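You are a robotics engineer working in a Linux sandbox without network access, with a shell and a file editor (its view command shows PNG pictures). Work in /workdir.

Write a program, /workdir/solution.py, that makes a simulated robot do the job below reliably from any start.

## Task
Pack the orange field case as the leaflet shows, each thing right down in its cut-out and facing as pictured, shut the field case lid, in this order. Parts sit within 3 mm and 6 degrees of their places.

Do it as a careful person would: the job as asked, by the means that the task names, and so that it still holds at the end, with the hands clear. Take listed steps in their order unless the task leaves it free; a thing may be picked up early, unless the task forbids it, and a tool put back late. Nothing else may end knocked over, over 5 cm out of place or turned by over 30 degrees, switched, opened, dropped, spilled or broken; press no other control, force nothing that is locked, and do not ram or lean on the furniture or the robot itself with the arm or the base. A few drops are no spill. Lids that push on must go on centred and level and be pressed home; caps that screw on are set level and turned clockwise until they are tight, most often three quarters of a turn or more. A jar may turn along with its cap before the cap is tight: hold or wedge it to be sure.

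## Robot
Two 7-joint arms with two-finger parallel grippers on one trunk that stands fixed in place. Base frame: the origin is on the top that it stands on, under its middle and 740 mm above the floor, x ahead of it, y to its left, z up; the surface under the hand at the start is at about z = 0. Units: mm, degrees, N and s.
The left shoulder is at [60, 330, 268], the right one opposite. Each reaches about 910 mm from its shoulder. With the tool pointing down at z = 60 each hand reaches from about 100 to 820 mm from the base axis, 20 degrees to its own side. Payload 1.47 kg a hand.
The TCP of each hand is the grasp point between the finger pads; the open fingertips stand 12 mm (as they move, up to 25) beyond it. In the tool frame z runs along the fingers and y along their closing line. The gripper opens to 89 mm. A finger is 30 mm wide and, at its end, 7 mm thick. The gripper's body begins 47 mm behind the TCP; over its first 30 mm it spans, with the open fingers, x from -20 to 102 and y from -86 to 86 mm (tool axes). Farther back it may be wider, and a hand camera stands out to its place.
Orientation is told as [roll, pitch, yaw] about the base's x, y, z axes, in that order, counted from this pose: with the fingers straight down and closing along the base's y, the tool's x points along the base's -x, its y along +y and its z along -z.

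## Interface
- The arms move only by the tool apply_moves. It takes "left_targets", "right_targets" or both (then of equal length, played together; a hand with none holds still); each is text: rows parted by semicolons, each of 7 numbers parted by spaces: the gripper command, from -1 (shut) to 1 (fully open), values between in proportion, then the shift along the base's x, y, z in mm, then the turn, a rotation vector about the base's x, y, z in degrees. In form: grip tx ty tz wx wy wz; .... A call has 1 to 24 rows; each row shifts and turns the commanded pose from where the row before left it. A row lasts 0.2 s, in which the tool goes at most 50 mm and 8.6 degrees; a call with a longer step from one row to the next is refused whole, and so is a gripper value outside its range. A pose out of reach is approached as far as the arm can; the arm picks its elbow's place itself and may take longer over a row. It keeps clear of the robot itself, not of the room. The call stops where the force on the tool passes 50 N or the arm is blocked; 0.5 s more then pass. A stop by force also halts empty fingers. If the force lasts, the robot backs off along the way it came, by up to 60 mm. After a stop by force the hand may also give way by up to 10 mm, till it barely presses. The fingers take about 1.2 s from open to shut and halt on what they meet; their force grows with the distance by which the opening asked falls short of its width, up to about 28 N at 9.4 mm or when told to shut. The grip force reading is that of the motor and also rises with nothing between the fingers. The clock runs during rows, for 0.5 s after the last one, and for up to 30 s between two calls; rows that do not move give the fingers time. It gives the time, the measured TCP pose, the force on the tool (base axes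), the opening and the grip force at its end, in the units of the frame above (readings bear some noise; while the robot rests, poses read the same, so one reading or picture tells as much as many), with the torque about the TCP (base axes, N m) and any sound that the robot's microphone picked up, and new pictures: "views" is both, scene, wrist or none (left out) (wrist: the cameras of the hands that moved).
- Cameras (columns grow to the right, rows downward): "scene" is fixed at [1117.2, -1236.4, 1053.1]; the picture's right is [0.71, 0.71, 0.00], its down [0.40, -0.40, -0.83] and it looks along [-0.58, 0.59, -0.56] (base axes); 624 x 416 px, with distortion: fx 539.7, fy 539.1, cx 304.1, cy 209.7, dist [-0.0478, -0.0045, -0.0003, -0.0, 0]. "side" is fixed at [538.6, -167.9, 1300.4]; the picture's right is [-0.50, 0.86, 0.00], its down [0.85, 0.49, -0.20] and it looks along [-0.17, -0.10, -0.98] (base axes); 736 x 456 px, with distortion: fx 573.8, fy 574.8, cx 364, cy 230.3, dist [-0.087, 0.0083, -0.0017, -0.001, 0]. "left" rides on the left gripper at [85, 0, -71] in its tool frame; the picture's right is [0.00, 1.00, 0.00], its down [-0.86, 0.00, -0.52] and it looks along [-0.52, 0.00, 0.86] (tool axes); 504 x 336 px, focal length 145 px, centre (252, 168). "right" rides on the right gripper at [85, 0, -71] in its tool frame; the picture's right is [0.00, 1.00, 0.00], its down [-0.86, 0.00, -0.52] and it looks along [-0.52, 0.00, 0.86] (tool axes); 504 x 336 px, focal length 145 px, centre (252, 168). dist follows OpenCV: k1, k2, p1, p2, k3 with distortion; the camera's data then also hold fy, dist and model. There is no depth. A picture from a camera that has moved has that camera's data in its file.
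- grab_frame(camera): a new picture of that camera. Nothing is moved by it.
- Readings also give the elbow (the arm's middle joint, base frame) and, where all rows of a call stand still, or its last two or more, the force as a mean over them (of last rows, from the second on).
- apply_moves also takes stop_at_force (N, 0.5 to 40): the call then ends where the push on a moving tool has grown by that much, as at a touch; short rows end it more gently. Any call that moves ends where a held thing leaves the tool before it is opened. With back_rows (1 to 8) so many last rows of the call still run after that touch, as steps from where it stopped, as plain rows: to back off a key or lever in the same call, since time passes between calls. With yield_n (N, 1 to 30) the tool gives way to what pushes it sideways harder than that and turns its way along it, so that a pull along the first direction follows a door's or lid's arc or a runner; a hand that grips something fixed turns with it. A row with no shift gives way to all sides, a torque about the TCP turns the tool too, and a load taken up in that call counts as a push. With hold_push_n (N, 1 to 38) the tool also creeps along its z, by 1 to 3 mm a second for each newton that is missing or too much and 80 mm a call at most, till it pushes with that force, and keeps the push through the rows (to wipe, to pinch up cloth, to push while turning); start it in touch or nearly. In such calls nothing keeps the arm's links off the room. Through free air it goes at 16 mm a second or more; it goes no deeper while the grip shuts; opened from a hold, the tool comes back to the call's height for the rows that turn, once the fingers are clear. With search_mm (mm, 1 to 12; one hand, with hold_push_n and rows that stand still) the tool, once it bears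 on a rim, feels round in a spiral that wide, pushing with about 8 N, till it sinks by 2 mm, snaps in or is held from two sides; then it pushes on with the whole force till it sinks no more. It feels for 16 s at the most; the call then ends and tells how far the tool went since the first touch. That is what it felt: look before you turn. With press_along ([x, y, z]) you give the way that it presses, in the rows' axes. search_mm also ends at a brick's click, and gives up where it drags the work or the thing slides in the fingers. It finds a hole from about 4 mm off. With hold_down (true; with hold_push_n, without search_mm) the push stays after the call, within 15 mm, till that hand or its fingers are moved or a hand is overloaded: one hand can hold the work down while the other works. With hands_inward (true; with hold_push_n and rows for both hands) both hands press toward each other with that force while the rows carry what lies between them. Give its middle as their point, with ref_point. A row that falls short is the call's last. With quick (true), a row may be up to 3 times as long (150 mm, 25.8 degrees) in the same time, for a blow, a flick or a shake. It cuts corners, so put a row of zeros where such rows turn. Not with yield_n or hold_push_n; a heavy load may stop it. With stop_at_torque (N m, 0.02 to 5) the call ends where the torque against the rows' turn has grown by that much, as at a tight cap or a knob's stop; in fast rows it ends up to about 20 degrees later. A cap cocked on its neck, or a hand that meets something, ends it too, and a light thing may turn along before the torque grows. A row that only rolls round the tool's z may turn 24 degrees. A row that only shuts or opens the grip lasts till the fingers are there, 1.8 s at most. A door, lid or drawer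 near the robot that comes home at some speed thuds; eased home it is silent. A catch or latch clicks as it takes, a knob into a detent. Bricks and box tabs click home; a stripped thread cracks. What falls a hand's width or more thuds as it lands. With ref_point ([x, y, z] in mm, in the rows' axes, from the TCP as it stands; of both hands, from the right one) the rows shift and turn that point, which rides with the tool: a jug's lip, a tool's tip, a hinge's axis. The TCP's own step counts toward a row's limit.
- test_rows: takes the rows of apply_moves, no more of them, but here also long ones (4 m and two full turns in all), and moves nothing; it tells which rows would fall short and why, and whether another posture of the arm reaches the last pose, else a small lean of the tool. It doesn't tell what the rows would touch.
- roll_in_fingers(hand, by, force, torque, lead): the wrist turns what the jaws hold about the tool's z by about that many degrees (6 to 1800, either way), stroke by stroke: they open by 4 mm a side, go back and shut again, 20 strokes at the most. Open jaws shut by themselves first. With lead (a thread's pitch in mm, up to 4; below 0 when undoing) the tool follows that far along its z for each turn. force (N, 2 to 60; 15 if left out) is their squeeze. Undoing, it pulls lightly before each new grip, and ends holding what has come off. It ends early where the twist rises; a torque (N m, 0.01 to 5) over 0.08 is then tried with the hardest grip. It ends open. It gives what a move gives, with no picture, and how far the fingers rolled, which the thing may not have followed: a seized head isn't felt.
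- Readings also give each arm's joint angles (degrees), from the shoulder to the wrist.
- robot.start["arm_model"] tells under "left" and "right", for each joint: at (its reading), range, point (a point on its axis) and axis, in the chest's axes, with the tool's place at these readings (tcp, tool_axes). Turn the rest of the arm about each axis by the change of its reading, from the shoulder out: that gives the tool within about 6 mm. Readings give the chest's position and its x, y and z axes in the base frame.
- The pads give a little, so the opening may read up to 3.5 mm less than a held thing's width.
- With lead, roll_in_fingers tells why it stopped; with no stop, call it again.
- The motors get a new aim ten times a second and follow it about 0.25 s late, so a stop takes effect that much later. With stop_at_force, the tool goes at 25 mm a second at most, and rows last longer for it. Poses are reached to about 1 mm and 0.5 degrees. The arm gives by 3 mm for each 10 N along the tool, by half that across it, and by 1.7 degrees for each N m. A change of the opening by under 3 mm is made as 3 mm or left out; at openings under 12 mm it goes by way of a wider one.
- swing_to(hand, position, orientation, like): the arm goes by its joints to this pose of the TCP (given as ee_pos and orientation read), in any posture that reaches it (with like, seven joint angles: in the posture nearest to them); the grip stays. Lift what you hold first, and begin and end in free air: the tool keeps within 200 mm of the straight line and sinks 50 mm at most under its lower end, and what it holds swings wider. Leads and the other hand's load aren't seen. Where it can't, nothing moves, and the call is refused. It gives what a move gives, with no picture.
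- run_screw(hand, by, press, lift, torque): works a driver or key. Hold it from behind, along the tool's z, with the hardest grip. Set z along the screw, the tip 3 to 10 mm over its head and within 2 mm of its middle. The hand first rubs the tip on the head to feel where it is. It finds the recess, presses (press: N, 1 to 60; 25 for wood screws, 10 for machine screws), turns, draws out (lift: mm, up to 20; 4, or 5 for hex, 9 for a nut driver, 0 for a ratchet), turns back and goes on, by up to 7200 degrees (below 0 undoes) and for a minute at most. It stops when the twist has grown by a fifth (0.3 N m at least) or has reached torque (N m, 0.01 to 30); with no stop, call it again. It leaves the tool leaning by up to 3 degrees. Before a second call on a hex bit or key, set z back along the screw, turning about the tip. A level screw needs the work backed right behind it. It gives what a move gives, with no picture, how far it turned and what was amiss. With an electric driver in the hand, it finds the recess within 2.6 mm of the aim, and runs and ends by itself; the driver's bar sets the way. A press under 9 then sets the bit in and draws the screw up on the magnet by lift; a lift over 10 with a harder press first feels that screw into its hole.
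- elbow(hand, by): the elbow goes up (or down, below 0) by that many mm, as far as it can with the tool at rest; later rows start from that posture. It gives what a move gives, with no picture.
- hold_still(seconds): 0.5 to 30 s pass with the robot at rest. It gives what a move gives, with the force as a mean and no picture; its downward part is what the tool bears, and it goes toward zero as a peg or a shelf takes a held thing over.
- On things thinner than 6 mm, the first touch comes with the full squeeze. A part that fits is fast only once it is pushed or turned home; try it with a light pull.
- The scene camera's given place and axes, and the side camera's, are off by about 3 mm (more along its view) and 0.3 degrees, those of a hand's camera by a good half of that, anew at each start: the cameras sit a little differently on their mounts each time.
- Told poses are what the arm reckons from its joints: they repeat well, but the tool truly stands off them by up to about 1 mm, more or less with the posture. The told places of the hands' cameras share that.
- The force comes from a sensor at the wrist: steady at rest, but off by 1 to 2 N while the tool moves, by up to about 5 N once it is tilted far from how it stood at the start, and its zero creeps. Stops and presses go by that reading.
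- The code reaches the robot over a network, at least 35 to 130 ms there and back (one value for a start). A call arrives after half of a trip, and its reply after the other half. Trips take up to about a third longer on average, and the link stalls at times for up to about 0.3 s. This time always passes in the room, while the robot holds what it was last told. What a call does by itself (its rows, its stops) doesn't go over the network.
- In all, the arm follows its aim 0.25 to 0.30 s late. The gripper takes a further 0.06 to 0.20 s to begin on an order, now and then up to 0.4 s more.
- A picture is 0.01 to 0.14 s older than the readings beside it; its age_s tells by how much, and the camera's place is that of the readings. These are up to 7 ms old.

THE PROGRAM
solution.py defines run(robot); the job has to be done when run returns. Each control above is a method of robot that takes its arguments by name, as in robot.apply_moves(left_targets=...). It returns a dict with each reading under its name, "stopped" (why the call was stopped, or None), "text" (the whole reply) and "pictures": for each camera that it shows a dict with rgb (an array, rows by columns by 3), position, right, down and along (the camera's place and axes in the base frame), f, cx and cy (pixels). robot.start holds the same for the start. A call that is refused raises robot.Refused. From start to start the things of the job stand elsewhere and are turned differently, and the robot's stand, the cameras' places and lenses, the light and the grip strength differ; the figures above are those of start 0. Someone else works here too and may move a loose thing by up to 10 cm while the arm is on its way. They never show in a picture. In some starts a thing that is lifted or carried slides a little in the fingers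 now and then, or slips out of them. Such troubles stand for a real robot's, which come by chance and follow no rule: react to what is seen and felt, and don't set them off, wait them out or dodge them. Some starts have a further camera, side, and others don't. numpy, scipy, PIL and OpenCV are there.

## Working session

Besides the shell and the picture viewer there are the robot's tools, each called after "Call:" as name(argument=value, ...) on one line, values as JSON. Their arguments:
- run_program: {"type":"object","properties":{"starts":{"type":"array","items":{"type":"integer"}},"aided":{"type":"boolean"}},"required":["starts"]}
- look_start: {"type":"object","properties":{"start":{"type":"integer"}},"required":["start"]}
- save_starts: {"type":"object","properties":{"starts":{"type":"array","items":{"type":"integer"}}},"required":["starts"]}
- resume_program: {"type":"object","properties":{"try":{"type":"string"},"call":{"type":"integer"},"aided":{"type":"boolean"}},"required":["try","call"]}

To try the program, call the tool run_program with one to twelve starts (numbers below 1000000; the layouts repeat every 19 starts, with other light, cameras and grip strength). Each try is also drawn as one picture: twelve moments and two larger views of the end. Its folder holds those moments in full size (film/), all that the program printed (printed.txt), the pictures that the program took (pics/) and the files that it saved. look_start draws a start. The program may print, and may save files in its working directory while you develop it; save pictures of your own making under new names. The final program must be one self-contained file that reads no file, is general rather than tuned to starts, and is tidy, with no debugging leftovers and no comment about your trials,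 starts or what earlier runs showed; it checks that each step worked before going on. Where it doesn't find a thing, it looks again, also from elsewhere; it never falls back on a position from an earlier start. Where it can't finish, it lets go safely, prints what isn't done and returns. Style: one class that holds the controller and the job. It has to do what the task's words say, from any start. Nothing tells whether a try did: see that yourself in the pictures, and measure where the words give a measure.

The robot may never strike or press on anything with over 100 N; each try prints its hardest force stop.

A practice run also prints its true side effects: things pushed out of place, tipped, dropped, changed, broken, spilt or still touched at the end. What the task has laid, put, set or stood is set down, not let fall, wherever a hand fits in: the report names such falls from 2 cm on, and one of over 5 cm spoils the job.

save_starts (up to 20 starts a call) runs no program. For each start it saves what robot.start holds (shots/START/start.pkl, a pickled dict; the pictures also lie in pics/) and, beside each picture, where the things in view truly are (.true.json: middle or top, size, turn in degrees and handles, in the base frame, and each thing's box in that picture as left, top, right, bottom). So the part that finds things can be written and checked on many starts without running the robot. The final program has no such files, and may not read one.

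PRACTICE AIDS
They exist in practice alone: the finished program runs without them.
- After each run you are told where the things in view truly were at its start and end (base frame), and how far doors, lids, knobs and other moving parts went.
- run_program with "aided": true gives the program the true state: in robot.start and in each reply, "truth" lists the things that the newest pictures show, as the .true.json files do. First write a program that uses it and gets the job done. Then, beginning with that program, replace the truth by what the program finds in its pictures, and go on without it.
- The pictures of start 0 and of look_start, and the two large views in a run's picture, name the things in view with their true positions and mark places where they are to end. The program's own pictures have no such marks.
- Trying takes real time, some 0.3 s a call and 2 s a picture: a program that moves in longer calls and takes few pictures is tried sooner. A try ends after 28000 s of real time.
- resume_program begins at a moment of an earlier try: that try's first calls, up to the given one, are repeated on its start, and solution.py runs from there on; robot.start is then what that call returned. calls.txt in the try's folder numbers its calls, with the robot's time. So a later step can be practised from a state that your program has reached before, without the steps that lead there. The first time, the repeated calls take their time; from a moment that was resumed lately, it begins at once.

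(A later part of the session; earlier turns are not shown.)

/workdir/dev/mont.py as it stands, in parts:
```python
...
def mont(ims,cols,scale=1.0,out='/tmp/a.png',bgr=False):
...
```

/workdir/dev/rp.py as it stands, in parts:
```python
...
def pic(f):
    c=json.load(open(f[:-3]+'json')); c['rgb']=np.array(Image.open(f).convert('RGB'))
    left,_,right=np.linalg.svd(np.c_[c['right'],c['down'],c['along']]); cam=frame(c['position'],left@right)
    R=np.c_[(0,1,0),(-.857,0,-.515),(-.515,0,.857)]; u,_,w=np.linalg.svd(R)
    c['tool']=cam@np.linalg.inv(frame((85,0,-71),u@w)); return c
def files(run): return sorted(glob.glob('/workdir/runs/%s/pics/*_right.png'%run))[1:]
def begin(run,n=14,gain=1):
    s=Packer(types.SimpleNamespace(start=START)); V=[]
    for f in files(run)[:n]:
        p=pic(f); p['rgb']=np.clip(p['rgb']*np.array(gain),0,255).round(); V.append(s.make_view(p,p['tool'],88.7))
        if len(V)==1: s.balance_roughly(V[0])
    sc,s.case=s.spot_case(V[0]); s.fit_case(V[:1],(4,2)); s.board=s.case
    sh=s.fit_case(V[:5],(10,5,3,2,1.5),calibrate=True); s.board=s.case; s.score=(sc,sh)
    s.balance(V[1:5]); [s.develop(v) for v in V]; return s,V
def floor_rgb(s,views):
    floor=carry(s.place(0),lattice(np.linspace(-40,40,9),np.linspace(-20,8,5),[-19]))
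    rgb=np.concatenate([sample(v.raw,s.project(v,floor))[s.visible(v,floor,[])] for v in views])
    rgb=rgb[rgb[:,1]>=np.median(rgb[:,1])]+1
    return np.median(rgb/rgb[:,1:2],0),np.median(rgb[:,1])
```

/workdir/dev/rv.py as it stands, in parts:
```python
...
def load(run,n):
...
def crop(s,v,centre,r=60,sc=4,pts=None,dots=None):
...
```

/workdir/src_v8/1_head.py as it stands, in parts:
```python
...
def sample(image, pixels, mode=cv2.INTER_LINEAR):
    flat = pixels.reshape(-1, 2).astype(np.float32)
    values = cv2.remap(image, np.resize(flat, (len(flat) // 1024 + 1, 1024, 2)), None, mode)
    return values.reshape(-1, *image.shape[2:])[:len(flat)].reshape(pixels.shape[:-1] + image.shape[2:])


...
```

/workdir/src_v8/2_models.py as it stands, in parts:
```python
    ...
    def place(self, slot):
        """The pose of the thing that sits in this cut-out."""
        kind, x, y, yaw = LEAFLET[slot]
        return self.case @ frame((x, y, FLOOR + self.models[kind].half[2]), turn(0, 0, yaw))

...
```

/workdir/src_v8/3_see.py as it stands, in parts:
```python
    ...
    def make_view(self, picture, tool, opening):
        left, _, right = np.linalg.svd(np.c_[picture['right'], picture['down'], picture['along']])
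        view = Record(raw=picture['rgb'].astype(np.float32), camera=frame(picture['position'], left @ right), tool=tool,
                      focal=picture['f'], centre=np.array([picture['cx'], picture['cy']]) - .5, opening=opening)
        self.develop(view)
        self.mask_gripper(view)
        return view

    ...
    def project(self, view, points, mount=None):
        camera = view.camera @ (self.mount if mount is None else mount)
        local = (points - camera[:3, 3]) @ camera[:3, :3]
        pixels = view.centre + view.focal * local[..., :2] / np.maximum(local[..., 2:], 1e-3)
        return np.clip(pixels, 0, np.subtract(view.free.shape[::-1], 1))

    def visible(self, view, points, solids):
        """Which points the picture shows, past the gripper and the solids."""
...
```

Call:
run_program(starts=[10,648210,2023,348017,2058,2008,2035,501715,2042,501073,2001,1025])

```text
start 10: the program ran to its end; ended at 663 s after 347 calls; force stops 0; side effects: none; picture: runs/030_start10/film.png
truly, at the start (base frame, mm): folded travel drone middle [325.0, -525.0, 28.0], turned 90.0 degrees; spare flight pack middle [425.0, -605.0, 27.0], turned 90.0 degrees; spare flight pack middle [425.0, -553.0, 27.0], turned 90.0 degrees; spare flight pack middle [425.0, -501.0, 27.0], turned 90.0 degrees; spare flight pack middle [425.0, -449.0, 27.0], turned 90.0 degrees; green propeller box middle [315.0, 15.0, 28.0], turned 90.0 degrees; purple propeller box middle [370.0, 15.0, 28.0], turned 90.0 degrees; white action camera middle [442.0, 128.0, 30.0], turned 60.0 degrees; yellow cell checker middle [435.0, 60.0, 27.0], turned 90.0 degrees; red filter pot middle [286.0, -74.0, 28.0], turned -79.0 degrees; teal filter pot middle [581.0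, -59.0, 14.0], turned -89.0 degrees; pink filter pot middle [492.0, -5.0, 28.0], turned -62.0 degrees; silver charging hub middle [546.0, -555.0, 27.0], turned 151.0 degrees; field case lid middle [268.0, -250.0, 156.0], turned to 102.0 degrees (shut 0.0, open 102.0); orange field case middle [432.0, -250.0, 31.0], turned 90.0 degrees
truly, at the end (base frame, mm): folded travel drone middle [325.0, -525.0, 28.0], turned 90.0 degrees; spare flight pack middle [425.0, -605.0, 27.0], turned 90.0 degrees; spare flight pack middle [425.0, -553.0, 27.0], turned 90.0 degrees; spare flight pack middle [425.0, -501.0, 27.0], turned 90.0 degrees; spare flight pack middle [425.0, -449.0, 27.0], turned 90.0 degrees; green propeller box middle [315.0, 15.0, 28.0], turned 90.0 degrees; purple propeller box middle [370.0, 15.0, 28.0], turned 90.0 degrees; white action camera middle [442.0, 128.0, 30.0], turned 60.0 degrees; yellow cell checker middle [435.0, 60.0, 27.0], turned 90.0 degrees; red filter pot middle [286.0, -74.0, 28.0], turned -79.0 degrees; teal filter pot middle [581.0, -59.0, 14.0], turned -89.0 degrees; pink filter pot middle [492.0, -5.0, 28.0], turned -62.0 degrees; silver charging hub middle [546.0, -555.0, 27.0], turned 151.0 degrees; field case lid middle [268.0, -250.0, 156.0], turned to 102.0 degrees (shut 0.0, open 102.0); orange field case middle [432.0, -250.0, 31.0], turned 90.0 degrees; green kit board middle [420.0, -250.0, 5.0], turned 90.0 degrees
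truly, parts that move: field case lid turns from 0 (shut) to 102 (open) degrees: 102 at the start, 102 to 102 on the way, 102 at the end
Trying again, as the drone is not to be found
Trying again, as the drone is not to be found
Trying again, as the drone is not to be found
Trying again, as the drone is not to be found
Stopped, as the drone could not be packed. The lid is not latched. Not packed: drone, pack, pack, pack, pack, hub, green box, purple box, camera, checker, red pot, teal pot, pink pot.

start 648210: the program ran to its end; ended at 908 s after 652 calls; force stops 0; side effects: none; picture: runs/030_start648210/film.png
truly, at the start (base frame, mm): folded travel drone middle [325.0, -525.0, 28.0], turned 90.0 degrees; spare flight pack middle [425.0, -605.0, 27.0], turned 90.0 degrees; spare flight pack middle [425.0, -553.0, 27.0], turned 90.0 degrees; spare flight pack middle [425.0, -501.0, 27.0], turned 90.0 degrees; spare flight pack middle [425.0, -449.0, 27.0], turned 90.0 degrees; green propeller box middle [315.0, 15.0, 28.0], turned 90.0 degrees; purple propeller box middle [368.0, 47.0, 28.0], turned 110.0 degrees; white action camera middle [398.0, -62.0, 30.0], turned -135.0 degrees; yellow cell checker middle [447.0, 47.0, 27.0], turned 17.0 degrees; red filter pot middle [475.0, 170.0, 14.0], turned 176.0 degrees; teal filter pot middle [582.0, -77.0, 19.0], turned 94.0 degrees; pink filter pot middle [541.0, 81.0, 28.0], turned 47.0 degrees; silver charging hub middle [554.0, -461.0, 27.0], turned 117.0 degrees; field case lid middle [268.0, -250.0, 156.0], turned to 102.0 degrees (shut 0.0, open 102.0); orange field case middle [432.0, -250.0, 31.0], turned 90.0 degrees; green kit board middle [420.0, -250.0, 5.0], turned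 90.0 degrees
truly, at the end (base frame, mm): folded travel drone middle [358.0, -326.0, 50.0], turned 90.0 degrees; spare flight pack middle [435.0, -261.0, 49.0], turned 90.0 degrees; spare flight pack middle [434.0, -299.0, 49.0], turned 90.0 degrees; spare flight pack middle [435.0, -337.0, 49.0], turned 90.0 degrees; spare flight pack middle [434.0, -375.0, 49.0], turned 90.0 degrees; green propeller box middle [341.0, -174.0, 50.0], turned 90.0 degrees; purple propeller box middle [381.0, -174.0, 50.0], turned 90.0 degrees; white action camera middle [428.0, -203.0, 52.0], turned 90.0 degrees; yellow cell checker middle [428.0, -140.0, 49.0], turned 90.0 degrees; red filter pot middle [486.0, -216.0, 50.0], turned -108.0 degrees; teal filter pot middle [486.0, -173.0, 50.0], turned -172.0 degrees; pink filter pot middle [486.0, -129.0, 50.0], turned 82.0 degrees; silver charging hub middle [501.0, -320.0, 49.0], turned 90.0 degrees; field case lid middle [422.0, -250.0, 75.0], turned to -0.0 degrees (shut 0.0, open 102.0); orange field case middle [432.0, -250.0, 31.0], turned 90.0 degrees; green kit board middle [420.0, -250.0, 5.0], turned 90.0 degrees
truly, parts that move: field case lid turns from 0 (shut) to 102 (open) degrees: 102 at the start, -0 to 102 on the way, -0 at the end
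The case is packed and its lid is latched.

start 2023: the program ran to its end; ended at 1197 s after 873 calls; force stops 0; side effects: none; picture: runs/030_start2023/film.png
truly, at the start (base frame, mm): folded travel drone middle [325.0, -525.0, 28.0], turned 90.0 degrees; spare flight pack middle [425.0, -605.0, 27.0], turned 90.0 degrees; spare flight pack middle [425.0, -553.0, 27.0], turned 90.0 degrees; spare flight pack middle [425.0, -501.0, 27.0], turned 90.0 degrees; spare flight pack middle [425.0, -449.0, 27.0], turned 90.0 degrees; green propeller box middle [510.0, 133.0, 28.0], turned -146.0 degrees; purple propeller box middle [370.0, 15.0, 28.0], turned 90.0 degrees; white action camera middle [435.0, -25.0, 30.0], turned 90.0 degrees; yellow cell checker middle [435.0, 60.0, 27.0], turned 90.0 degrees; red filter pot middle [491.0, 33.0, 28.0], turned -38.0 degrees; teal filter pot middle [392.0, 167.0, 14.0], turned -180.0 degrees; pink filter pot middle [578.0, -117.0, 19.0], turned 172.0 degrees; silver charging hub middle [543.0, -611.0, 27.0], turned -96.0 degrees; field case lid middle [268.0, -250.0, 156.0], turned to 102.0 degrees (shut 0.0, open 102.0)
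truly, at the end (base frame, mm): folded travel drone middle [356.0, -326.0, 50.0], turned 90.0 degrees; spare flight pack middle [435.0, -262.0, 49.0], turned 90.0 degrees; spare flight pack middle [434.0, -300.0, 49.0], turned 90.0 degrees; spare flight pack middle [435.0, -337.0, 49.0], turned 90.0 degrees; spare flight pack middle [435.0, -376.0, 49.0], turned 90.0 degrees; green propeller box middle [340.0, -173.0, 50.0], turned -90.0 degrees; purple propeller box middle [380.0, -173.0, 50.0], turned 90.0 degrees; white action camera middle [428.0, -204.0, 52.0], turned 90.0 degrees; yellow cell checker middle [427.0, -140.0, 49.0], turned 90.0 degrees; red filter pot middle [486.0, -216.0, 50.0], turned -67.0 degrees; teal filter pot middle [486.0, -172.0, 50.0], turned -81.0 degrees; pink filter pot middle [486.0, -129.0, 50.0], turned -97.0 degrees; silver charging hub middle [500.0, -320.0, 49.0], turned -90.0 degrees; field case lid middle [268.0, -250.0, 156.0], turned to 102.0 degrees (shut 0.0, open 102.0); orange field case middle [432.0, -250.0, 31.0], turned 90.0 degrees; green kit board middle [420.0, -250.0, 5.0], turned 90.0 degrees
truly, parts that move: field case lid turns from 0 (shut) to 102 (open) degrees: 102 at the start, 102 to 102 on the way, 102 at the end
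Trying again, as the pink pot is not to be found
Trying again, as the pink pot is not to be found
Trying again, as the pink pot is not to be found
Trying again, as the pink pot is not to be found
Stopped, as the pink pot could not be packed. The lid is not latched. Not packed: pink pot.

start 348017: the program ran to its end; ended at 1149 s after 793 calls; force stops 0; side effects: none; picture: runs/030_start348017/film.png
truly, at the start (base frame, mm): folded travel drone middle [325.0, -525.0, 28.0], turned 90.0 degrees; spare flight pack middle [434.0, -604.0, 27.0], turned -106.0 degrees; spare flight pack middle [425.0, -553.0, 27.0], turned 90.0 degrees; spare flight pack middle [425.0, -501.0, 27.0], turned 90.0 degrees; spare flight pack middle [403.0, -451.0, 27.0], turned 95.0 degrees; green propeller box middle [312.0, -70.0, 28.0], turned -5.0 degrees; purple propeller box middle [370.0, 15.0, 28.0], turned 90.0 degrees; white action camera middle [346.0, 100.0, 30.0], turned -170.0 degrees; yellow cell checker middle [435.0, 60.0, 27.0], turned 90.0 degrees; red filter pot middle [577.0, 67.0, 19.0], turned 15.0 degrees; teal filter pot middle [535.0, 0.0, 28.0], turned -155.0 degrees; pink filter pot middle [432.0, -16.0, 28.0], turned -117.0 degrees; silver charging hub middle [573.0, -543.0, 25.0], turned -116.0 degrees; field case lid middle [268.0, -250.0, 156.0], turned to 102.0 degrees (shut 0.0, open 102.0); orange field case middle [432.0, -250.0, 31.0], turned 90.0 degrees; field case leaflet middle [96.0, -620.0, 133.0], turned 102.0 degrees
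truly, at the end (base frame, mm): folded travel drone middle [357.0, -326.0, 50.0], turned 90.0 degrees; spare flight pack middle [435.0, -262.0, 49.0], turned 90.0 degrees; spare flight pack middle [436.0, -300.0, 49.0], turned 90.0 degrees; spare flight pack middle [435.0, -338.0, 49.0], turned 90.0 degrees; spare flight pack middle [435.0, -376.0, 49.0], turned 90.0 degrees; green propeller box middle [340.0, -173.0, 50.0], turned 90.0 degrees; purple propeller box middle [380.0, -174.0, 50.0], turned 90.0 degrees; white action camera middle [427.0, -204.0, 52.0], turned 90.0 degrees; yellow cell checker middle [428.0, -140.0, 49.0], turned 90.0 degrees; red filter pot middle [486.0, -216.0, 50.0], turned 17.0 degrees; teal filter pot middle [486.0, -172.0, 50.0], turned -113.0 degrees; pink filter pot middle [486.0, -130.0, 50.0], turned -86.0 degrees; silver charging hub middle [501.0, -319.0, 49.0], turned -90.0 degrees; field case lid middle [422.0, -250.0, 75.0], turned to -0.0 degrees (shut 0.0, open 102.0); orange field case middle [432.0, -250.0, 31.0], turned 90.0 degrees; green kit board middle [420.0, -250.0, 5.0], turned 90.0 degrees
truly, parts that move: field case lid turns from 0 (shut) to 102 (open) degrees: 102 at the start, -0 to 102 on the way, -0 at the end
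Trying again, as the fingers met something on their way to the green box
Trying again, as the fingers met something on their way to the green box
Trying again, as the fingers met something on their way to the green box
Trying again, as the fingers met something on their way to the green box
Trying again, as the fingers met something on their way to the green box
The case is packed and its lid is latched.

start 2058: the program ran to its end; ended at 905 s after 664 calls; force stops 0; side effects: none; picture: runs/030_start2058/film.png
truly, at the start (base frame, mm): folded travel drone middle [325.0, -525.0, 28.0], turned 90.0 degrees; spare flight pack middle [425.0, -605.0, 27.0], turned 90.0 degrees; spare flight pack middle [425.0, -553.0, 27.0], turned 90.0 degrees; spare flight pack middle [425.0, -501.0, 27.0], turned 90.0 degrees; spare flight pack middle [425.0, -449.0, 27.0], turned 90.0 degrees; green propeller box middle [315.0, 15.0, 28.0], turned 90.0 degrees; purple propeller box middle [368.0, 47.0, 28.0], turned 110.0 degrees; white action camera middle [398.0, -62.0, 30.0], turned -135.0 degrees; yellow cell checker middle [447.0, 47.0, 27.0], turned 17.0 degrees; red filter pot middle [475.0, 170.0, 14.0], turned 176.0 degrees; teal filter pot middle [582.0, -77.0, 19.0], turned 94.0 degrees; pink filter pot middle [541.0, 81.0, 28.0], turned 47.0 degrees; silver charging hub middle [554.0, -461.0, 27.0], turned 117.0 degrees; field case lid middle [268.0, -250.0, 156.0], turned to 102.0 degrees (shut 0.0, open 102.0)
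truly, at the end (base frame, mm): folded travel drone middle [358.0, -326.0, 50.0], turned 90.0 degrees; spare flight pack middle [436.0, -261.0, 49.0], turned 91.0 degrees; spare flight pack middle [435.0, -299.0, 49.0], turned 90.0 degrees; spare flight pack middle [435.0, -337.0, 49.0], turned 90.0 degrees; spare flight pack middle [435.0, -376.0, 49.0], turned 90.0 degrees; green propeller box middle [341.0, -174.0, 50.0], turned 90.0 degrees; purple propeller box middle [381.0, -173.0, 50.0], turned 90.0 degrees; white action camera middle [428.0, -205.0, 52.0], turned 90.0 degrees; yellow cell checker middle [428.0, -140.0, 49.0], turned 90.0 degrees; red filter pot middle [485.0, -216.0, 50.0], turned -92.0 degrees; teal filter pot middle [487.0, -173.0, 50.0], turned -177.0 degrees; pink filter pot middle [486.0, -130.0, 50.0], turned 99.0 degrees; silver charging hub middle [501.0, -319.0, 49.0], turned 90.0 degrees; field case lid middle [422.0, -250.0, 75.0], turned to -0.0 degrees (shut 0.0, open 102.0); orange field case middle [432.0, -250.0, 31.0], turned 90.0 degrees; green kit board middle [420.0, -250.0, 5.0], turned 90.0 degrees
truly, parts that move: field case lid turns from 0 (shut) to 102 (open) degrees: 102 at the start, -0 to 102 on the way, -0 at the end
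The case is packed and its lid is latched.

start 2008: the program ran to its end; ended at 1039 s after 661 calls; force stops 0; side effects: none; picture: runs/030_start2008/film.png
truly, at the start (base frame, mm): folded travel drone middle [325.0, -525.0, 28.0], turned 90.0 degrees; spare flight pack middle [434.0, -604.0, 27.0], turned -106.0 degrees; spare flight pack middle [425.0, -553.0, 27.0], turned 90.0 degrees; spare flight pack middle [425.0, -501.0, 27.0], turned 90.0 degrees; spare flight pack middle [403.0, -451.0, 27.0], turned 95.0 degrees; green propeller box middle [312.0, -70.0, 28.0], turned -5.0 degrees; purple propeller box middle [370.0, 15.0, 28.0], turned 90.0 degrees; white action camera middle [346.0, 100.0, 30.0], turned -170.0 degrees; yellow cell checker middle [435.0, 60.0, 27.0], turned 90.0 degrees; red filter pot middle [577.0, 67.0, 19.0], turned 15.0 degrees; teal filter pot middle [535.0, 0.0, 28.0], turned -155.0 degrees; pink filter pot middle [432.0, -16.0, 28.0], turned -117.0 degrees; silver charging hub middle [573.0, -543.0, 25.0], turned -116.0 degrees; field case lid middle [268.0, -250.0, 156.0], turned to 102.0 degrees (shut 0.0, open 102.0); orange field case middle [432.0, -250.0, 31.0], turned 90.0 degrees; green kit board middle [420.0, -250.0, 5.0], turned 90.0 degrees
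truly, at the end (base frame, mm): folded travel drone middle [357.0, -327.0, 50.0], turned 90.0 degrees; spare flight pack middle [435.0, -263.0, 49.0], turned 90.0 degrees; spare flight pack middle [436.0, -300.0, 49.0], turned 90.0 degrees; spare flight pack middle [436.0, -338.0, 49.0], turned 90.0 degrees; spare flight pack middle [435.0, -376.0, 49.0], turned 90.0 degrees; green propeller box middle [311.0, -90.0, 28.0], turned 14.0 degrees; purple propeller box middle [446.0, -530.0, 28.0], turned 0.0 degrees; white action camera middle [346.0, 100.0, 30.0], turned -170.0 degrees; yellow cell checker middle [344.0, 220.0, 18.0], turned -180.0 degrees; red filter pot middle [577.0, 67.0, 19.0], turned 15.0 degrees; teal filter pot middle [535.0, 0.0, 28.0], turned -155.0 degrees; pink filter pot middle [494.0, 80.0, 28.0], turned -177.0 degrees; silver charging hub middle [501.0, -321.0, 49.0], turned -90.0 degrees; field case lid middle [268.0, -250.0, 156.0], turned to 102.0 degrees (shut 0.0, open 102.0); orange field case middle [432.0, -250.0, 31.0], turned 90.0 degrees; green kit board middle [420.0, -250.0, 5.0], turned 90.0 degrees
truly, parts that move: field case lid turns from 0 (shut) to 102 (open) degrees: 102 at the start, 102 to 102 on the way, 102 at the end
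Trying again, as the fingers lost their hold
Trying again, as the fingers lost their hold
Trying again, as the fingers lost their hold
Trying again, as the green box cannot be grasped
Trying again, as the green box cannot be grasped
Trying again, as the green box cannot be grasped
Trying again, as the green box cannot be grasped
Trying again, as the green box cannot be grasped
Trying again, as the green box cannot be grasped
Trying again, as the green box cannot be grasped
Trying again, as the green box cannot be grasped
Trying again, as the green box cannot be grasped
Stopped, as the green box could not be packed. The lid is not latched. Not packed: green box, purple box, camera, checker, red pot, teal pot, pink pot.

start 2035: the program ran to its end; ended at 993 s after 721 calls; force stops 0; side effects: none; picture: runs/030_start2035/film.png
truly, at the start (base frame, mm): folded travel drone middle [325.0, -525.0, 28.0], turned 90.0 degrees; spare flight pack middle [425.0, -605.0, 27.0], turned 90.0 degrees; spare flight pack middle [425.0, -553.0, 27.0], turned 90.0 degrees; spare flight pack middle [425.0, -501.0, 27.0], turned 90.0 degrees; spare flight pack middle [425.0, -449.0, 27.0], turned 90.0 degrees; green propeller box middle [315.0, 15.0, 28.0], turned 90.0 degrees; purple propeller box middle [370.0, 15.0, 28.0], turned 90.0 degrees; white action camera middle [494.0, -51.0, 30.0], turned 161.0 degrees; yellow cell checker middle [455.0, 82.0, 27.0], turned -8.0 degrees; red filter pot middle [417.0, -44.0, 28.0], turned 150.0 degrees; teal filter pot middle [244.0, 104.0, 14.0], turned -90.0 degrees; pink filter pot middle [531.0, 124.0, 28.0], turned 50.0 degrees; silver charging hub middle [587.0, -505.0, 11.0], turned -87.0 degrees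; field case lid middle [268.0, -250.0, 156.0], turned to 102.0 degrees (shut 0.0, open 102.0); orange field case middle [432.0, -250.0, 31.0], turned 90.0 degrees; green kit board middle [420.0, -250.0, 5.0], turned 90.0 degrees
truly, at the end (base frame, mm): folded travel drone middle [358.0, -326.0, 50.0], turned 90.0 degrees; spare flight pack middle [435.0, -262.0, 49.0], turned 90.0 degrees; spare flight pack middle [435.0, -300.0, 49.0], turned 90.0 degrees; spare flight pack middle [435.0, -337.0, 49.0], turned 90.0 degrees; spare flight pack middle [435.0, -375.0, 49.0], turned 90.0 degrees; green propeller box middle [340.0, -174.0, 50.0], turned 90.0 degrees; purple propeller box middle [381.0, -174.0, 50.0], turned 90.0 degrees; white action camera middle [427.0, -204.0, 52.0], turned 90.0 degrees; yellow cell checker middle [428.0, -140.0, 49.0], turned 90.0 degrees; red filter pot middle [486.0, -215.0, 50.0], turned 89.0 degrees; teal filter pot middle [485.0, -173.0, 50.0], turned -33.0 degrees; pink filter pot middle [486.0, -129.0, 50.0], turned 100.0 degrees; silver charging hub middle [501.0, -319.0, 49.0], turned 90.0 degrees; field case lid middle [422.0, -250.0, 75.0], turned to -0.0 degrees (shut 0.0, open 102.0); orange field case middle [432.0, -250.0, 31.0], turned 90.0 degrees; green kit board middle [420.0, -250.0, 5.0], turned 90.0 degrees
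truly, parts that move: field case lid turns from 0 (shut) to 102 (open) degrees: 102 at the start, -0 to 102 on the way, -0 at the end
The case is packed and its lid is latched.

start 501715: the program ran to its end; ended at 1204 s after 858 calls; force stops 0; side effects: none; picture: runs/030_start501715/film.png
truly, at the start (base frame, mm): folded travel drone middle [318.0, -653.0, 27.0], turned 106.0 degrees; spare flight pack middle [425.0, -605.0, 27.0], turned 90.0 degrees; spare flight pack middle [425.0, -553.0, 27.0], turned 90.0 degrees; spare flight pack middle [425.0, -501.0, 27.0], turned 90.0 degrees; spare flight pack middle [488.0, -462.0, 27.0], turned -4.0 degrees; green propeller box middle [371.0, -46.0, 28.0], turned -8.0 degrees; purple propeller box middle [428.0, 5.0, 28.0], turned -10.0 degrees; white action camera middle [559.0, 174.0, 14.0], turned -27.0 degrees; yellow cell checker middle [449.0, 107.0, 27.0], turned -31.0 degrees; red filter pot middle [579.0, -70.0, 14.0], turned 90.0 degrees; teal filter pot middle [377.0, 113.0, 28.0], turned -103.0 degrees; pink filter pot middle [497.0, -57.0, 28.0], turned -9.0 degrees; silver charging hub middle [584.0, -630.0, 11.0], turned -84.0 degrees; field case lid middle [268.0, -250.0, 156.0], turned to 102.0 degrees (shut 0.0, open 102.0); orange field case middle [432.0, -250.0, 31.0], turned 90.0 degrees; green kit board middle [420.0, -250.0, 5.0], turned 90.0 degrees
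truly, at the end (base frame, mm): folded travel drone middle [357.0, -326.0, 50.0], turned 90.0 degrees; spare flight pack middle [436.0, -263.0, 49.0], turned 90.0 degrees; spare flight pack middle [436.0, -300.0, 49.0], turned 90.0 degrees; spare flight pack middle [436.0, -337.0, 49.0], turned 90.0 degrees; spare flight pack middle [435.0, -376.0, 49.0], turned 90.0 degrees; green propeller box middle [340.0, -174.0, 50.0], turned 90.0 degrees; purple propeller box middle [380.0, -174.0, 50.0], turned 90.0 degrees; white action camera middle [427.0, -204.0, 52.0], turned 90.0 degrees; yellow cell checker middle [428.0, -140.0, 49.0], turned 90.0 degrees; red filter pot middle [485.0, -216.0, 50.0], turned -91.0 degrees; teal filter pot middle [485.0, -173.0, 50.0], turned -72.0 degrees; pink filter pot middle [486.0, -129.0, 50.0], turned -10.0 degrees; silver charging hub middle [502.0, -320.0, 49.0], turned 90.0 degrees; field case lid middle [422.0, -250.0, 75.0], turned to -0.0 degrees (shut 0.0, open 102.0); orange field case middle [432.0, -250.0, 31.0], turned 90.0 degrees; green kit board middle [420.0, -250.0, 5.0], turned 90.0 degrees
truly, parts that move: field case lid turns from 0 (shut) to 102 (open) degrees: 102 at the start, -0 to 102 on the way, -0 at the end
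Trying again, as the fingers lost their hold
Trying again, as the fingers lost their hold
Trying again, as the fingers lost their hold
The case is packed and its lid is latched.

start 2042: the program ran to its end; ended at 971 s after 677 calls; force stops 0; side effects: none; picture: runs/030_start2042/film.png
truly, at the start (base frame, mm): folded travel drone middle [325.0, -525.0, 28.0], turned 90.0 degrees; spare flight pack middle [425.0, -605.0, 27.0], turned 90.0 degrees; spare flight pack middle [425.0, -553.0, 27.0], turned 90.0 degrees; spare flight pack middle [425.0, -501.0, 27.0], turned 90.0 degrees; spare flight pack middle [425.0, -449.0, 27.0], turned 90.0 degrees; green propeller box middle [510.0, 133.0, 28.0], turned -146.0 degrees; purple propeller box middle [370.0, 15.0, 28.0], turned 90.0 degrees; white action camera middle [435.0, -25.0, 30.0], turned 90.0 degrees; yellow cell checker middle [435.0, 60.0, 27.0], turned 90.0 degrees; red filter pot middle [491.0, 33.0, 28.0], turned -38.0 degrees; teal filter pot middle [392.0, 167.0, 14.0], turned -180.0 degrees; pink filter pot middle [578.0, -117.0, 19.0], turned 172.0 degrees; silver charging hub middle [543.0, -611.0, 27.0], turned -96.0 degrees; field case lid middle [268.0, -250.0, 156.0], turned to 102.0 degrees (shut 0.0, open 102.0); orange field case middle [432.0, -250.0, 31.0], turned 90.0 degrees; green kit board middle [420.0, -250.0, 5.0], turned 90.0 degrees
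truly, at the end (base frame, mm): folded travel drone middle [358.0, -325.0, 50.0], turned 90.0 degrees; spare flight pack middle [435.0, -262.0, 49.0], turned 90.0 degrees; spare flight pack middle [435.0, -300.0, 49.0], turned 90.0 degrees; spare flight pack middle [435.0, -338.0, 49.0], turned 90.0 degrees; spare flight pack middle [435.0, -376.0, 49.0], turned 90.0 degrees; green propeller box middle [340.0, -174.0, 50.0], turned -90.0 degrees; purple propeller box middle [380.0, -174.0, 50.0], turned 90.0 degrees; white action camera middle [428.0, -204.0, 52.0], turned 90.0 degrees; yellow cell checker middle [428.0, -141.0, 49.0], turned 90.0 degrees; red filter pot middle [486.0, -216.0, 50.0], turned -79.0 degrees; teal filter pot middle [486.0, -173.0, 50.0], turned 72.0 degrees; pink filter pot middle [486.0, -129.0, 50.0], turned -95.0 degrees; silver charging hub middle [502.0, -319.0, 49.0], turned -90.0 degrees; field case lid middle [422.0, -250.0, 75.0], turned to -0.0 degrees (shut 0.0, open 102.0); orange field case middle [432.0, -250.0, 31.0], turned 90.0 degrees; green kit board middle [420.0, -250.0, 5.0], turned 90.0 degrees
truly, parts that move: field case lid turns from 0 (shut) to 102 (open) degrees: 102 at the start, -0 to 102 on the way, -0 at the end
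Trying again, as the teal pot is no longer where it was
The case is packed and its lid is latched.

start 501073: the program ran to its end; ended at 1438 s after 965 calls; force stops 0; side effects: none; picture: runs/030_start501073/film.png
truly, at the start (base frame, mm): folded travel drone middle [225.0, -525.0, 28.0], turned 90.0 degrees; spare flight pack middle [325.0, -605.0, 27.0], turned 90.0 degrees; spare flight pack middle [325.0, -553.0, 27.0], turned 90.0 degrees; spare flight pack middle [325.0, -501.0, 27.0], turned 90.0 degrees; spare flight pack middle [325.0, -449.0, 27.0], turned 90.0 degrees; green propeller box middle [457.0, 177.0, 11.0], turned 178.0 degrees; purple propeller box middle [273.0, 65.0, 28.0], turned -112.0 degrees; white action camera middle [276.0, -43.0, 30.0], turned -81.0 degrees; yellow cell checker middle [335.0, 60.0, 27.0], turned 90.0 degrees; red filter pot middle [485.0, 20.0, 14.0], turned 89.0 degrees; teal filter pot middle [343.0, 130.0, 28.0], turned 73.0 degrees; pink filter pot middle [388.0, 1.0, 28.0], turned 118.0 degrees; silver charging hub middle [448.0, -496.0, 27.0], turned -104.0 degrees; field case lid middle [168.0, -250.0, 156.0], turned to 102.0 degrees (shut 0.0, open 102.0)
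truly, at the end (base frame, mm): folded travel drone middle [258.0, -326.0, 50.0], turned 90.0 degrees; spare flight pack middle [335.0, -262.0, 49.0], turned 90.0 degrees; spare flight pack middle [336.0, -300.0, 49.0], turned 90.0 degrees; spare flight pack middle [335.0, -338.0, 49.0], turned 90.0 degrees; spare flight pack middle [336.0, -376.0, 49.0], turned 90.0 degrees; green propeller box middle [240.0, -174.0, 50.0], turned 90.0 degrees; purple propeller box middle [280.0, -174.0, 50.0], turned -90.0 degrees; white action camera middle [329.0, -203.0, 52.0], turned 90.0 degrees; yellow cell checker middle [328.0, -141.0, 49.0], turned 90.0 degrees; red filter pot middle [387.0, -215.0, 50.0], turned 60.0 degrees; teal filter pot middle [386.0, -172.0, 50.0], turned 14.0 degrees; pink filter pot middle [386.0, -130.0, 50.0], turned 167.0 degrees; silver charging hub middle [401.0, -320.0, 49.0], turned 90.0 degrees; field case lid middle [322.0, -250.0, 75.0], turned to -0.0 degrees (shut 0.0, open 102.0); orange field case middle [333.0, -250.0, 31.0], turned 90.0 degrees; green kit board middle [320.0, -250.0, 5.0], turned 90.0 degrees
truly, parts that move: field case lid turns from 0 (shut) to 102 (open) degrees: 102 at the start, 0 to 102 on the way, -0 at the end
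Trying again, as the fingers lost their hold
Trying again, as the pack is no longer where it was
Trying again, as the fingers lost their hold
Trying again, as the fingers lost their hold
The case is packed and its lid is latched.

start 2001: the program ran to its end; ended at 890 s after 640 calls; force stops 0; side effects: none; picture: runs/030_start2001/film.png
truly, at the start (base frame, mm): folded travel drone middle [325.0, -525.0, 28.0], turned 90.0 degrees; spare flight pack middle [425.0, -605.0, 27.0], turned 90.0 degrees; spare flight pack middle [425.0, -553.0, 27.0], turned 90.0 degrees; spare flight pack middle [425.0, -501.0, 27.0], turned 90.0 degrees; spare flight pack middle [425.0, -449.0, 27.0], turned 90.0 degrees; green propeller box middle [315.0, 15.0, 28.0], turned 90.0 degrees; purple propeller box middle [368.0, 47.0, 28.0], turned 110.0 degrees; white action camera middle [398.0, -62.0, 30.0], turned -135.0 degrees; yellow cell checker middle [447.0, 47.0, 27.0], turned 17.0 degrees; red filter pot middle [476.0, 170.0, 14.0], turned 176.0 degrees; teal filter pot middle [582.0, -77.0, 19.0], turned 94.0 degrees; pink filter pot middle [541.0, 81.0, 28.0], turned 47.0 degrees; silver charging hub middle [554.0, -461.0, 27.0], turned 117.0 degrees; field case lid middle [268.0, -250.0, 156.0], turned to 102.0 degrees (shut 0.0, open 102.0); orange field case middle [432.0, -250.0, 31.0], turned 90.0 degrees; green kit board middle [420.0, -250.0, 5.0], turned 90.0 degrees
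truly, at the end (base frame, mm): folded travel drone middle [358.0, -326.0, 50.0], turned 90.0 degrees; spare flight pack middle [434.0, -262.0, 49.0], turned 90.0 degrees; spare flight pack middle [435.0, -300.0, 49.0], turned 90.0 degrees; spare flight pack middle [436.0, -338.0, 49.0], turned 90.0 degrees; spare flight pack middle [435.0, -377.0, 49.0], turned 90.0 degrees; green propeller box middle [341.0, -174.0, 50.0], turned 90.0 degrees; purple propeller box middle [380.0, -174.0, 50.0], turned 90.0 degrees; white action camera middle [428.0, -205.0, 52.0], turned 90.0 degrees; yellow cell checker middle [428.0, -140.0, 49.0], turned 90.0 degrees; red filter pot middle [487.0, -216.0, 50.0], turned -108.0 degrees; teal filter pot middle [486.0, -172.0, 50.0], turned -171.0 degrees; pink filter pot middle [486.0, -131.0, 50.0], turned 96.0 degrees; silver charging hub middle [501.0, -321.0, 49.0], turned 90.0 degrees; field case lid middle [422.0, -250.0, 75.0], turned to -0.0 degrees (shut 0.0, open 102.0); orange field case middle [432.0, -250.0, 31.0], turned 90.0 degrees; green kit board middle [420.0, -250.0, 5.0], turned 90.0 degrees
truly, parts that move: field case lid turns from 0 (shut) to 102 (open) degrees: 102 at the start, -0 to 102 on the way, -0 at the end
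The case is packed and its lid is latched.

start 1025: the program ran to its end; ended at 1033 s after 754 calls; force stops 0; side effects: none; picture: runs/030_start1025/film.png
truly, at the start (base frame, mm): folded travel drone middle [325.0, -525.0, 28.0], turned 90.0 degrees; spare flight pack middle [425.0, -605.0, 27.0], turned 90.0 degrees; spare flight pack middle [425.0, -553.0, 27.0], turned 90.0 degrees; spare flight pack middle [425.0, -501.0, 27.0], turned 90.0 degrees; spare flight pack middle [425.0, -449.0, 27.0], turned 90.0 degrees; green propeller box middle [315.0, 15.0, 28.0], turned 90.0 degrees; purple propeller box middle [373.0, 99.0, 28.0], turned -74.0 degrees; white action camera middle [399.0, -57.0, 30.0], turned 68.0 degrees; yellow cell checker middle [435.0, 60.0, 27.0], turned 90.0 degrees; red filter pot middle [540.0, 171.0, 14.0], turned -176.0 degrees; teal filter pot middle [438.0, 136.0, 28.0], turned 116.0 degrees; pink filter pot middle [525.0, 26.0, 28.0], turned -84.0 degrees; silver charging hub middle [526.0, -449.0, 27.0], turned 35.0 degrees; field case lid middle [268.0, -250.0, 156.0], turned to 102.0 degrees (shut 0.0, open 102.0); orange field case middle [432.0, -250.0, 31.0], turned 90.0 degrees; field case leaflet middle [55.0, -623.0, 133.0], turned 87.0 degrees
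truly, at the end (base frame, mm): folded travel drone middle [357.0, -326.0, 50.0], turned 90.0 degrees; spare flight pack middle [435.0, -262.0, 49.0], turned 90.0 degrees; spare flight pack middle [435.0, -300.0, 49.0], turned 90.0 degrees; spare flight pack middle [435.0, -339.0, 49.0], turned 90.0 degrees; spare flight pack middle [435.0, -376.0, 49.0], turned 90.0 degrees; green propeller box middle [340.0, -174.0, 50.0], turned 89.0 degrees; purple propeller box middle [380.0, -174.0, 50.0], turned -90.0 degrees; white action camera middle [429.0, -204.0, 52.0], turned 90.0 degrees; yellow cell checker middle [428.0, -141.0, 49.0], turned 90.0 degrees; red filter pot middle [487.0, -217.0, 50.0], turned 82.0 degrees; teal filter pot middle [486.0, -173.0, 50.0], turned 160.0 degrees; pink filter pot middle [485.0, -130.0, 50.0], turned -20.0 degrees; silver charging hub middle [501.0, -321.0, 49.0], turned -90.0 degrees; field case lid middle [422.0, -250.0, 75.0], turned to -0.0 degrees (shut 0.0, open 102.0); orange field case middle [432.0, -250.0, 31.0], turned 90.0 degrees; green kit board middle [420.0, -250.0, 5.0], turned 90.0 degrees
truly, parts that move: field case lid turns from 0 (shut) to 102 (open) degrees: 102 at the start, -0 to 102 on the way, -0 at the end
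Trying again, as the fingers did not close on the pack as they should
Trying again, as the fingers lost their hold
Trying again, as the fingers lost their hold
The case is packed and its lid is latched.
```

```bash
cd /workdir/dev; export OMP_NUM_THREADS=1 OPENBLAS_NUM_THREADS=1; cat mont.py; cat > h1.py <<'E'
from rp import *
out=[]
for run in ('030_start10','030_start2023','030_start348017'):
    s,V=begin(run); print(run,s.score,s.gains,floor_rgb(s,V[1:5]))
    h,w=V[0].free.shape
    print(' gripper',[np.median(v.raw[-h//10:,2*w//5:3*w//5],(0,1)) for v in V[:6]])
    for i in (1,7): out+= [V[i].raw,V[i].rgb.clip(0,255)]
im=np.vstack([np.hstack(out[i:i+4]) for i in range(0,len(out),4)]).astype(np.uint8)
Image.fromarray(im).save('/tmp/h1.png')
E
python h1.py
```

```text
import sys,cv2,numpy as np
def mont(ims,cols,scale=1.0,out='/tmp/a.png',bgr=False):
    ims=[cv2.resize(i,None,fx=scale,fy=scale,interpolation=cv2.INTER_CUBIC) if scale!=1 else i for i in ims]
    h=max(i.shape[0] for i in ims); w=max(i.shape[1] for i in ims)
    rows=(len(ims)+cols-1)//cols
    W=np.zeros((rows*h,cols*w,3),np.uint8)
    for k,i in enumerate(ims):
        if i.ndim==2: i=np.dstack([i]*3)
        W[k//cols*h:k//cols*h+i.shape[0],k%cols*w:k%cols*w+i.shape[1]]=np.clip(i,0,255)
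    cv2.imwrite(out,W if bgr else W[...,::-1])
if __name__=='__main__':
    mont([cv2.imread(f) for f in sys.argv[3:]],int(sys.argv[1]),float(sys.argv[2]),bgr=True)
030_start10 (np.float32(1.3220398), np.float64(1.0)) [0.71 1.2  1.59] (array([0.61, 1.  , 1.12], dtype=float32), np.float32(227.46875))
 gripper [array([ 85., 133., 160.], dtype=float32), array([ 92., 145., 173.], dtype=float32), array([100., 159., 190.], dtype=float32), array([104., 165., 197.], dtype=float32), array([ 91., 139., 166.], dtype=float32), array([ 97., 150., 179.], dtype=float32)]
030_start2023 (np.float32(1.1477158), np.float64(0.9987995198079231)) [1.4  1.4  1.28] (array([1.  , 1.  , 0.98], dtype=float32), np.float32(255.32129))
 gripper [array([155., 143., 119.], dtype=float32), array([165., 154., 129.], dtype=float32), array([175., 166., 141.], dtype=float32), array([212., 200., 171.], dtype=float32), array([171., 155., 127.], dtype=float32), array([154., 142., 117.], dtype=float32)]
030_start348017 (np.float32(1.2692447), np.float64(1.0)) [1.14 1.16 1.15] (array([0.99, 1.  , 0.99], dtype=float32), np.float32(226.87988))
 gripper [array([116., 110.,  99.], dtype=float32), array([114., 110.,  99.], dtype=float32), array([155., 149., 135.], dtype=float32), array([136., 132., 120.], dtype=float32), array([111., 104.,  93.], dtype=float32), array([102.,  96.,  86.], dtype=float32)]
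```

View /tmp/h1.png

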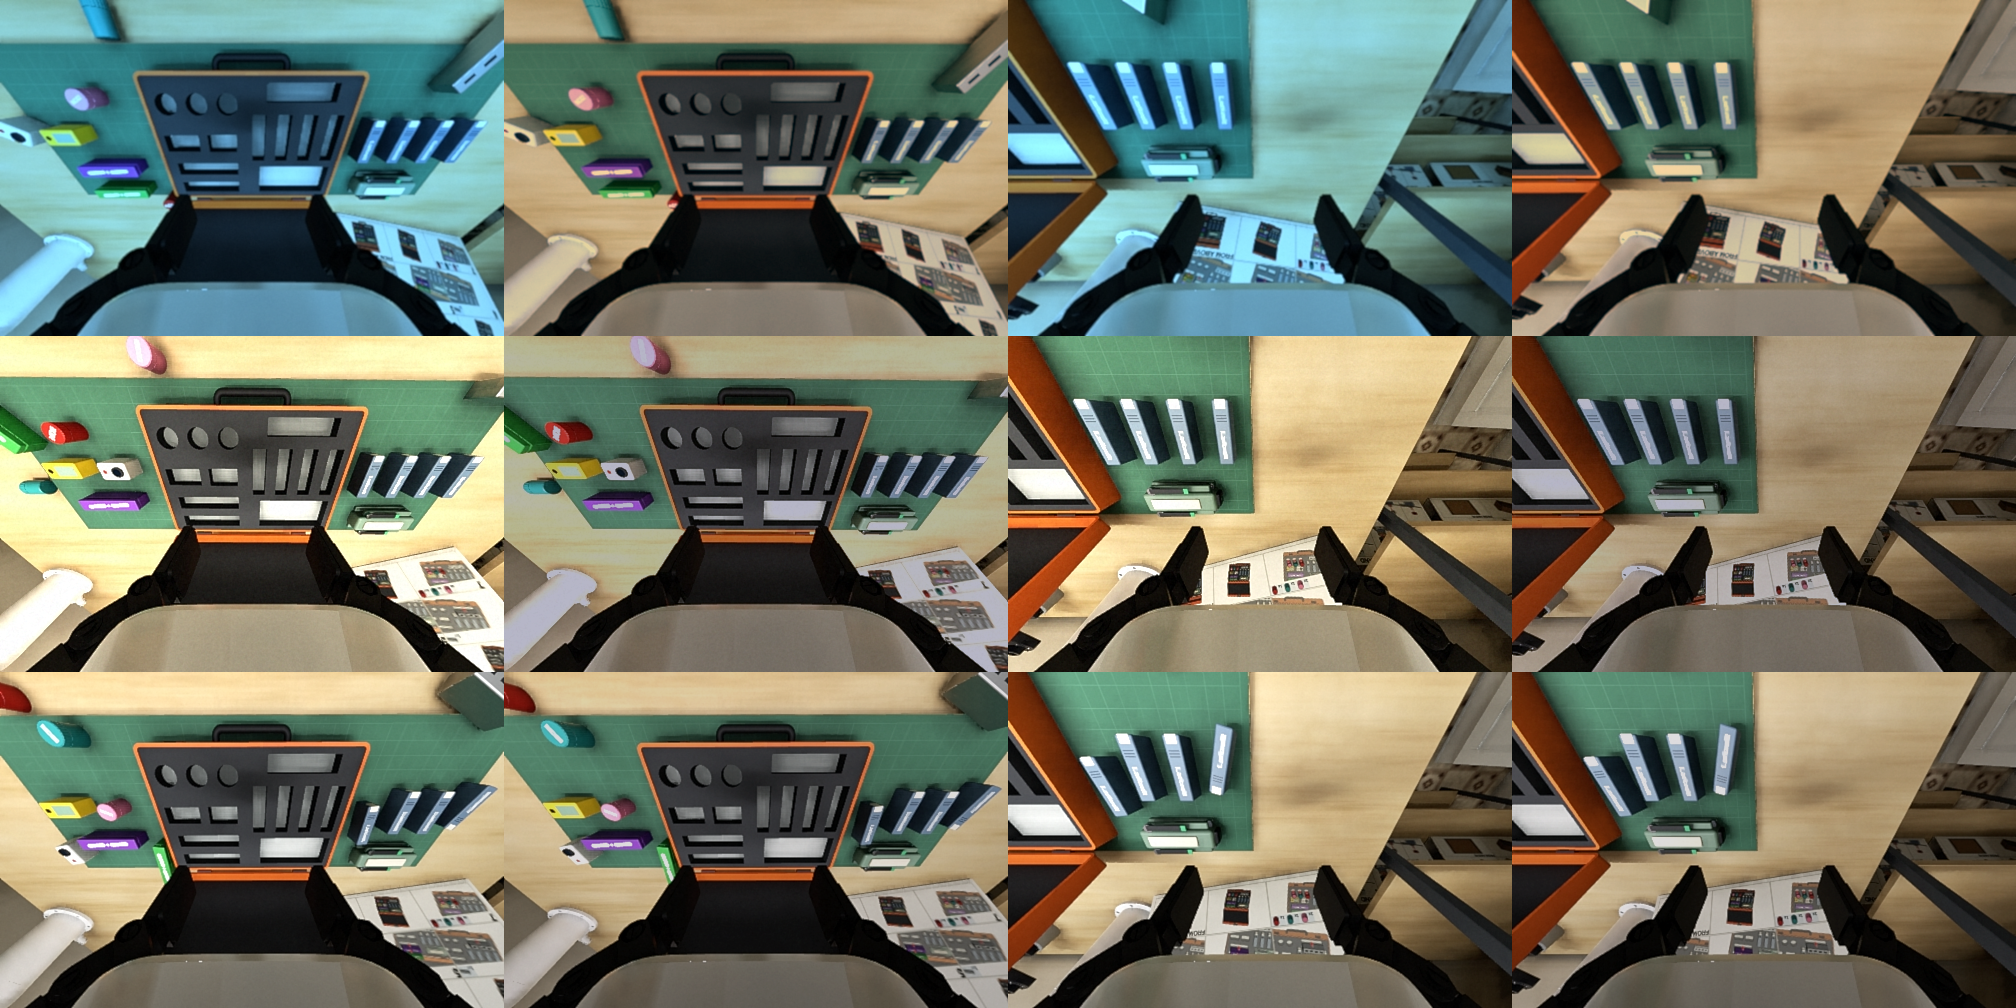

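```bash
cd /workdir/dev; export OMP_NUM_THREADS=1 OPENBLAS_NUM_THREADS=1; cat > h2.py <<'E'
from rp import *
from rv import crop
run='030_start2023'
s,V=begin(run); fs=files(run); print(len(fs)); out=[]
P=s.place(12); c=P[:3,3]+(0,0,19)
for i,f in enumerate(fs):
    if i<60: continue
    cam=json.load(open(f[:-3]+'json'))
    if np.linalg.norm(np.array(cam['position'])-c)<200:
        p=pic(f); v=s.make_view(p,p['tool'],88.7)
        if s.visible(v,c[None],[])[0]:
            px=s.project(v,c+np.array([(0,8,0),(8,0,0),(0,-8,0),(-8,0,0),(0,0,0)])); raw=sample(v.raw,px)
            if raw[:,0].min()>200 and len(out)<12:
                print(i,raw.round().astype(int).tolist()); v.rgb=v.raw; out.append(crop(s,v,c,30,5))
mont(out,6,out='/tmp/h2.png')
E
python h2.py; cat /workdir/runs/030_start2008/calls.txt | awk 'NR>395 && NR<560' | cut -c1-110 | grep -n -i -E "grab|left the|stopped" | head -5; ls /workdir/runs/030_start2008/film
```

```text
217
99 [[255, 241, 242], [255, 208, 216], [255, 233, 232], [255, 178, 192], [254, 244, 241]]
101 [[255, 252, 254], [252, 227, 241], [255, 254, 254], [255, 193, 213], [255, 252, 255]]
103 [[255, 251, 249], [253, 176, 208], [255, 248, 252], [254, 176, 205], [255, 252, 253]]
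104 [[255, 250, 251], [255, 205, 221], [255, 244, 244], [254, 188, 207], [249, 239, 239]]
105 [[255, 254, 255], [255, 222, 240], [255, 254, 255], [255, 213, 232], [255, 253, 255]]
128 [[255, 255, 255], [255, 224, 240], [255, 255, 255], [254, 224, 238], [255, 253, 254]]
129 [[253, 223, 223], [254, 164, 187], [255, 237, 244], [254, 189, 214], [254, 227, 227]]
156 [[255, 255, 255], [255, 228, 242], [255, 253, 254], [255, 228, 245], [255, 255, 255]]
157 [[255, 219, 220], [249, 160, 183], [252, 230, 239], [255, 184, 211], [255, 236, 235]]
184 [[255, 255, 255], [252, 225, 242], [255, 254, 255], [255, 231, 247], [255, 254, 254]]
185 [[255, 231, 233], [255, 176, 200], [255, 238, 246], [255, 198, 224], [254, 244, 245]]
212 [[255, 255, 255], [255, 230, 245], [255, 254, 255], [255, 231, 246], [255, 254, 255]]
6:401 569.2 s grab_frame
10:405 575.6 s grab_frame
13:408 579.9 s grab_frame
17:412 595.2 s grab_frame
22:417 603.5 s grab_frame
00_0s.png
01_41s.png
02_99s.png
03_138s.png
04_192s.png
05_272s.png
06_338s.png
07_467s.png
08_645s.png
09_795s.png
10_930s.png
11_1039s.png
```

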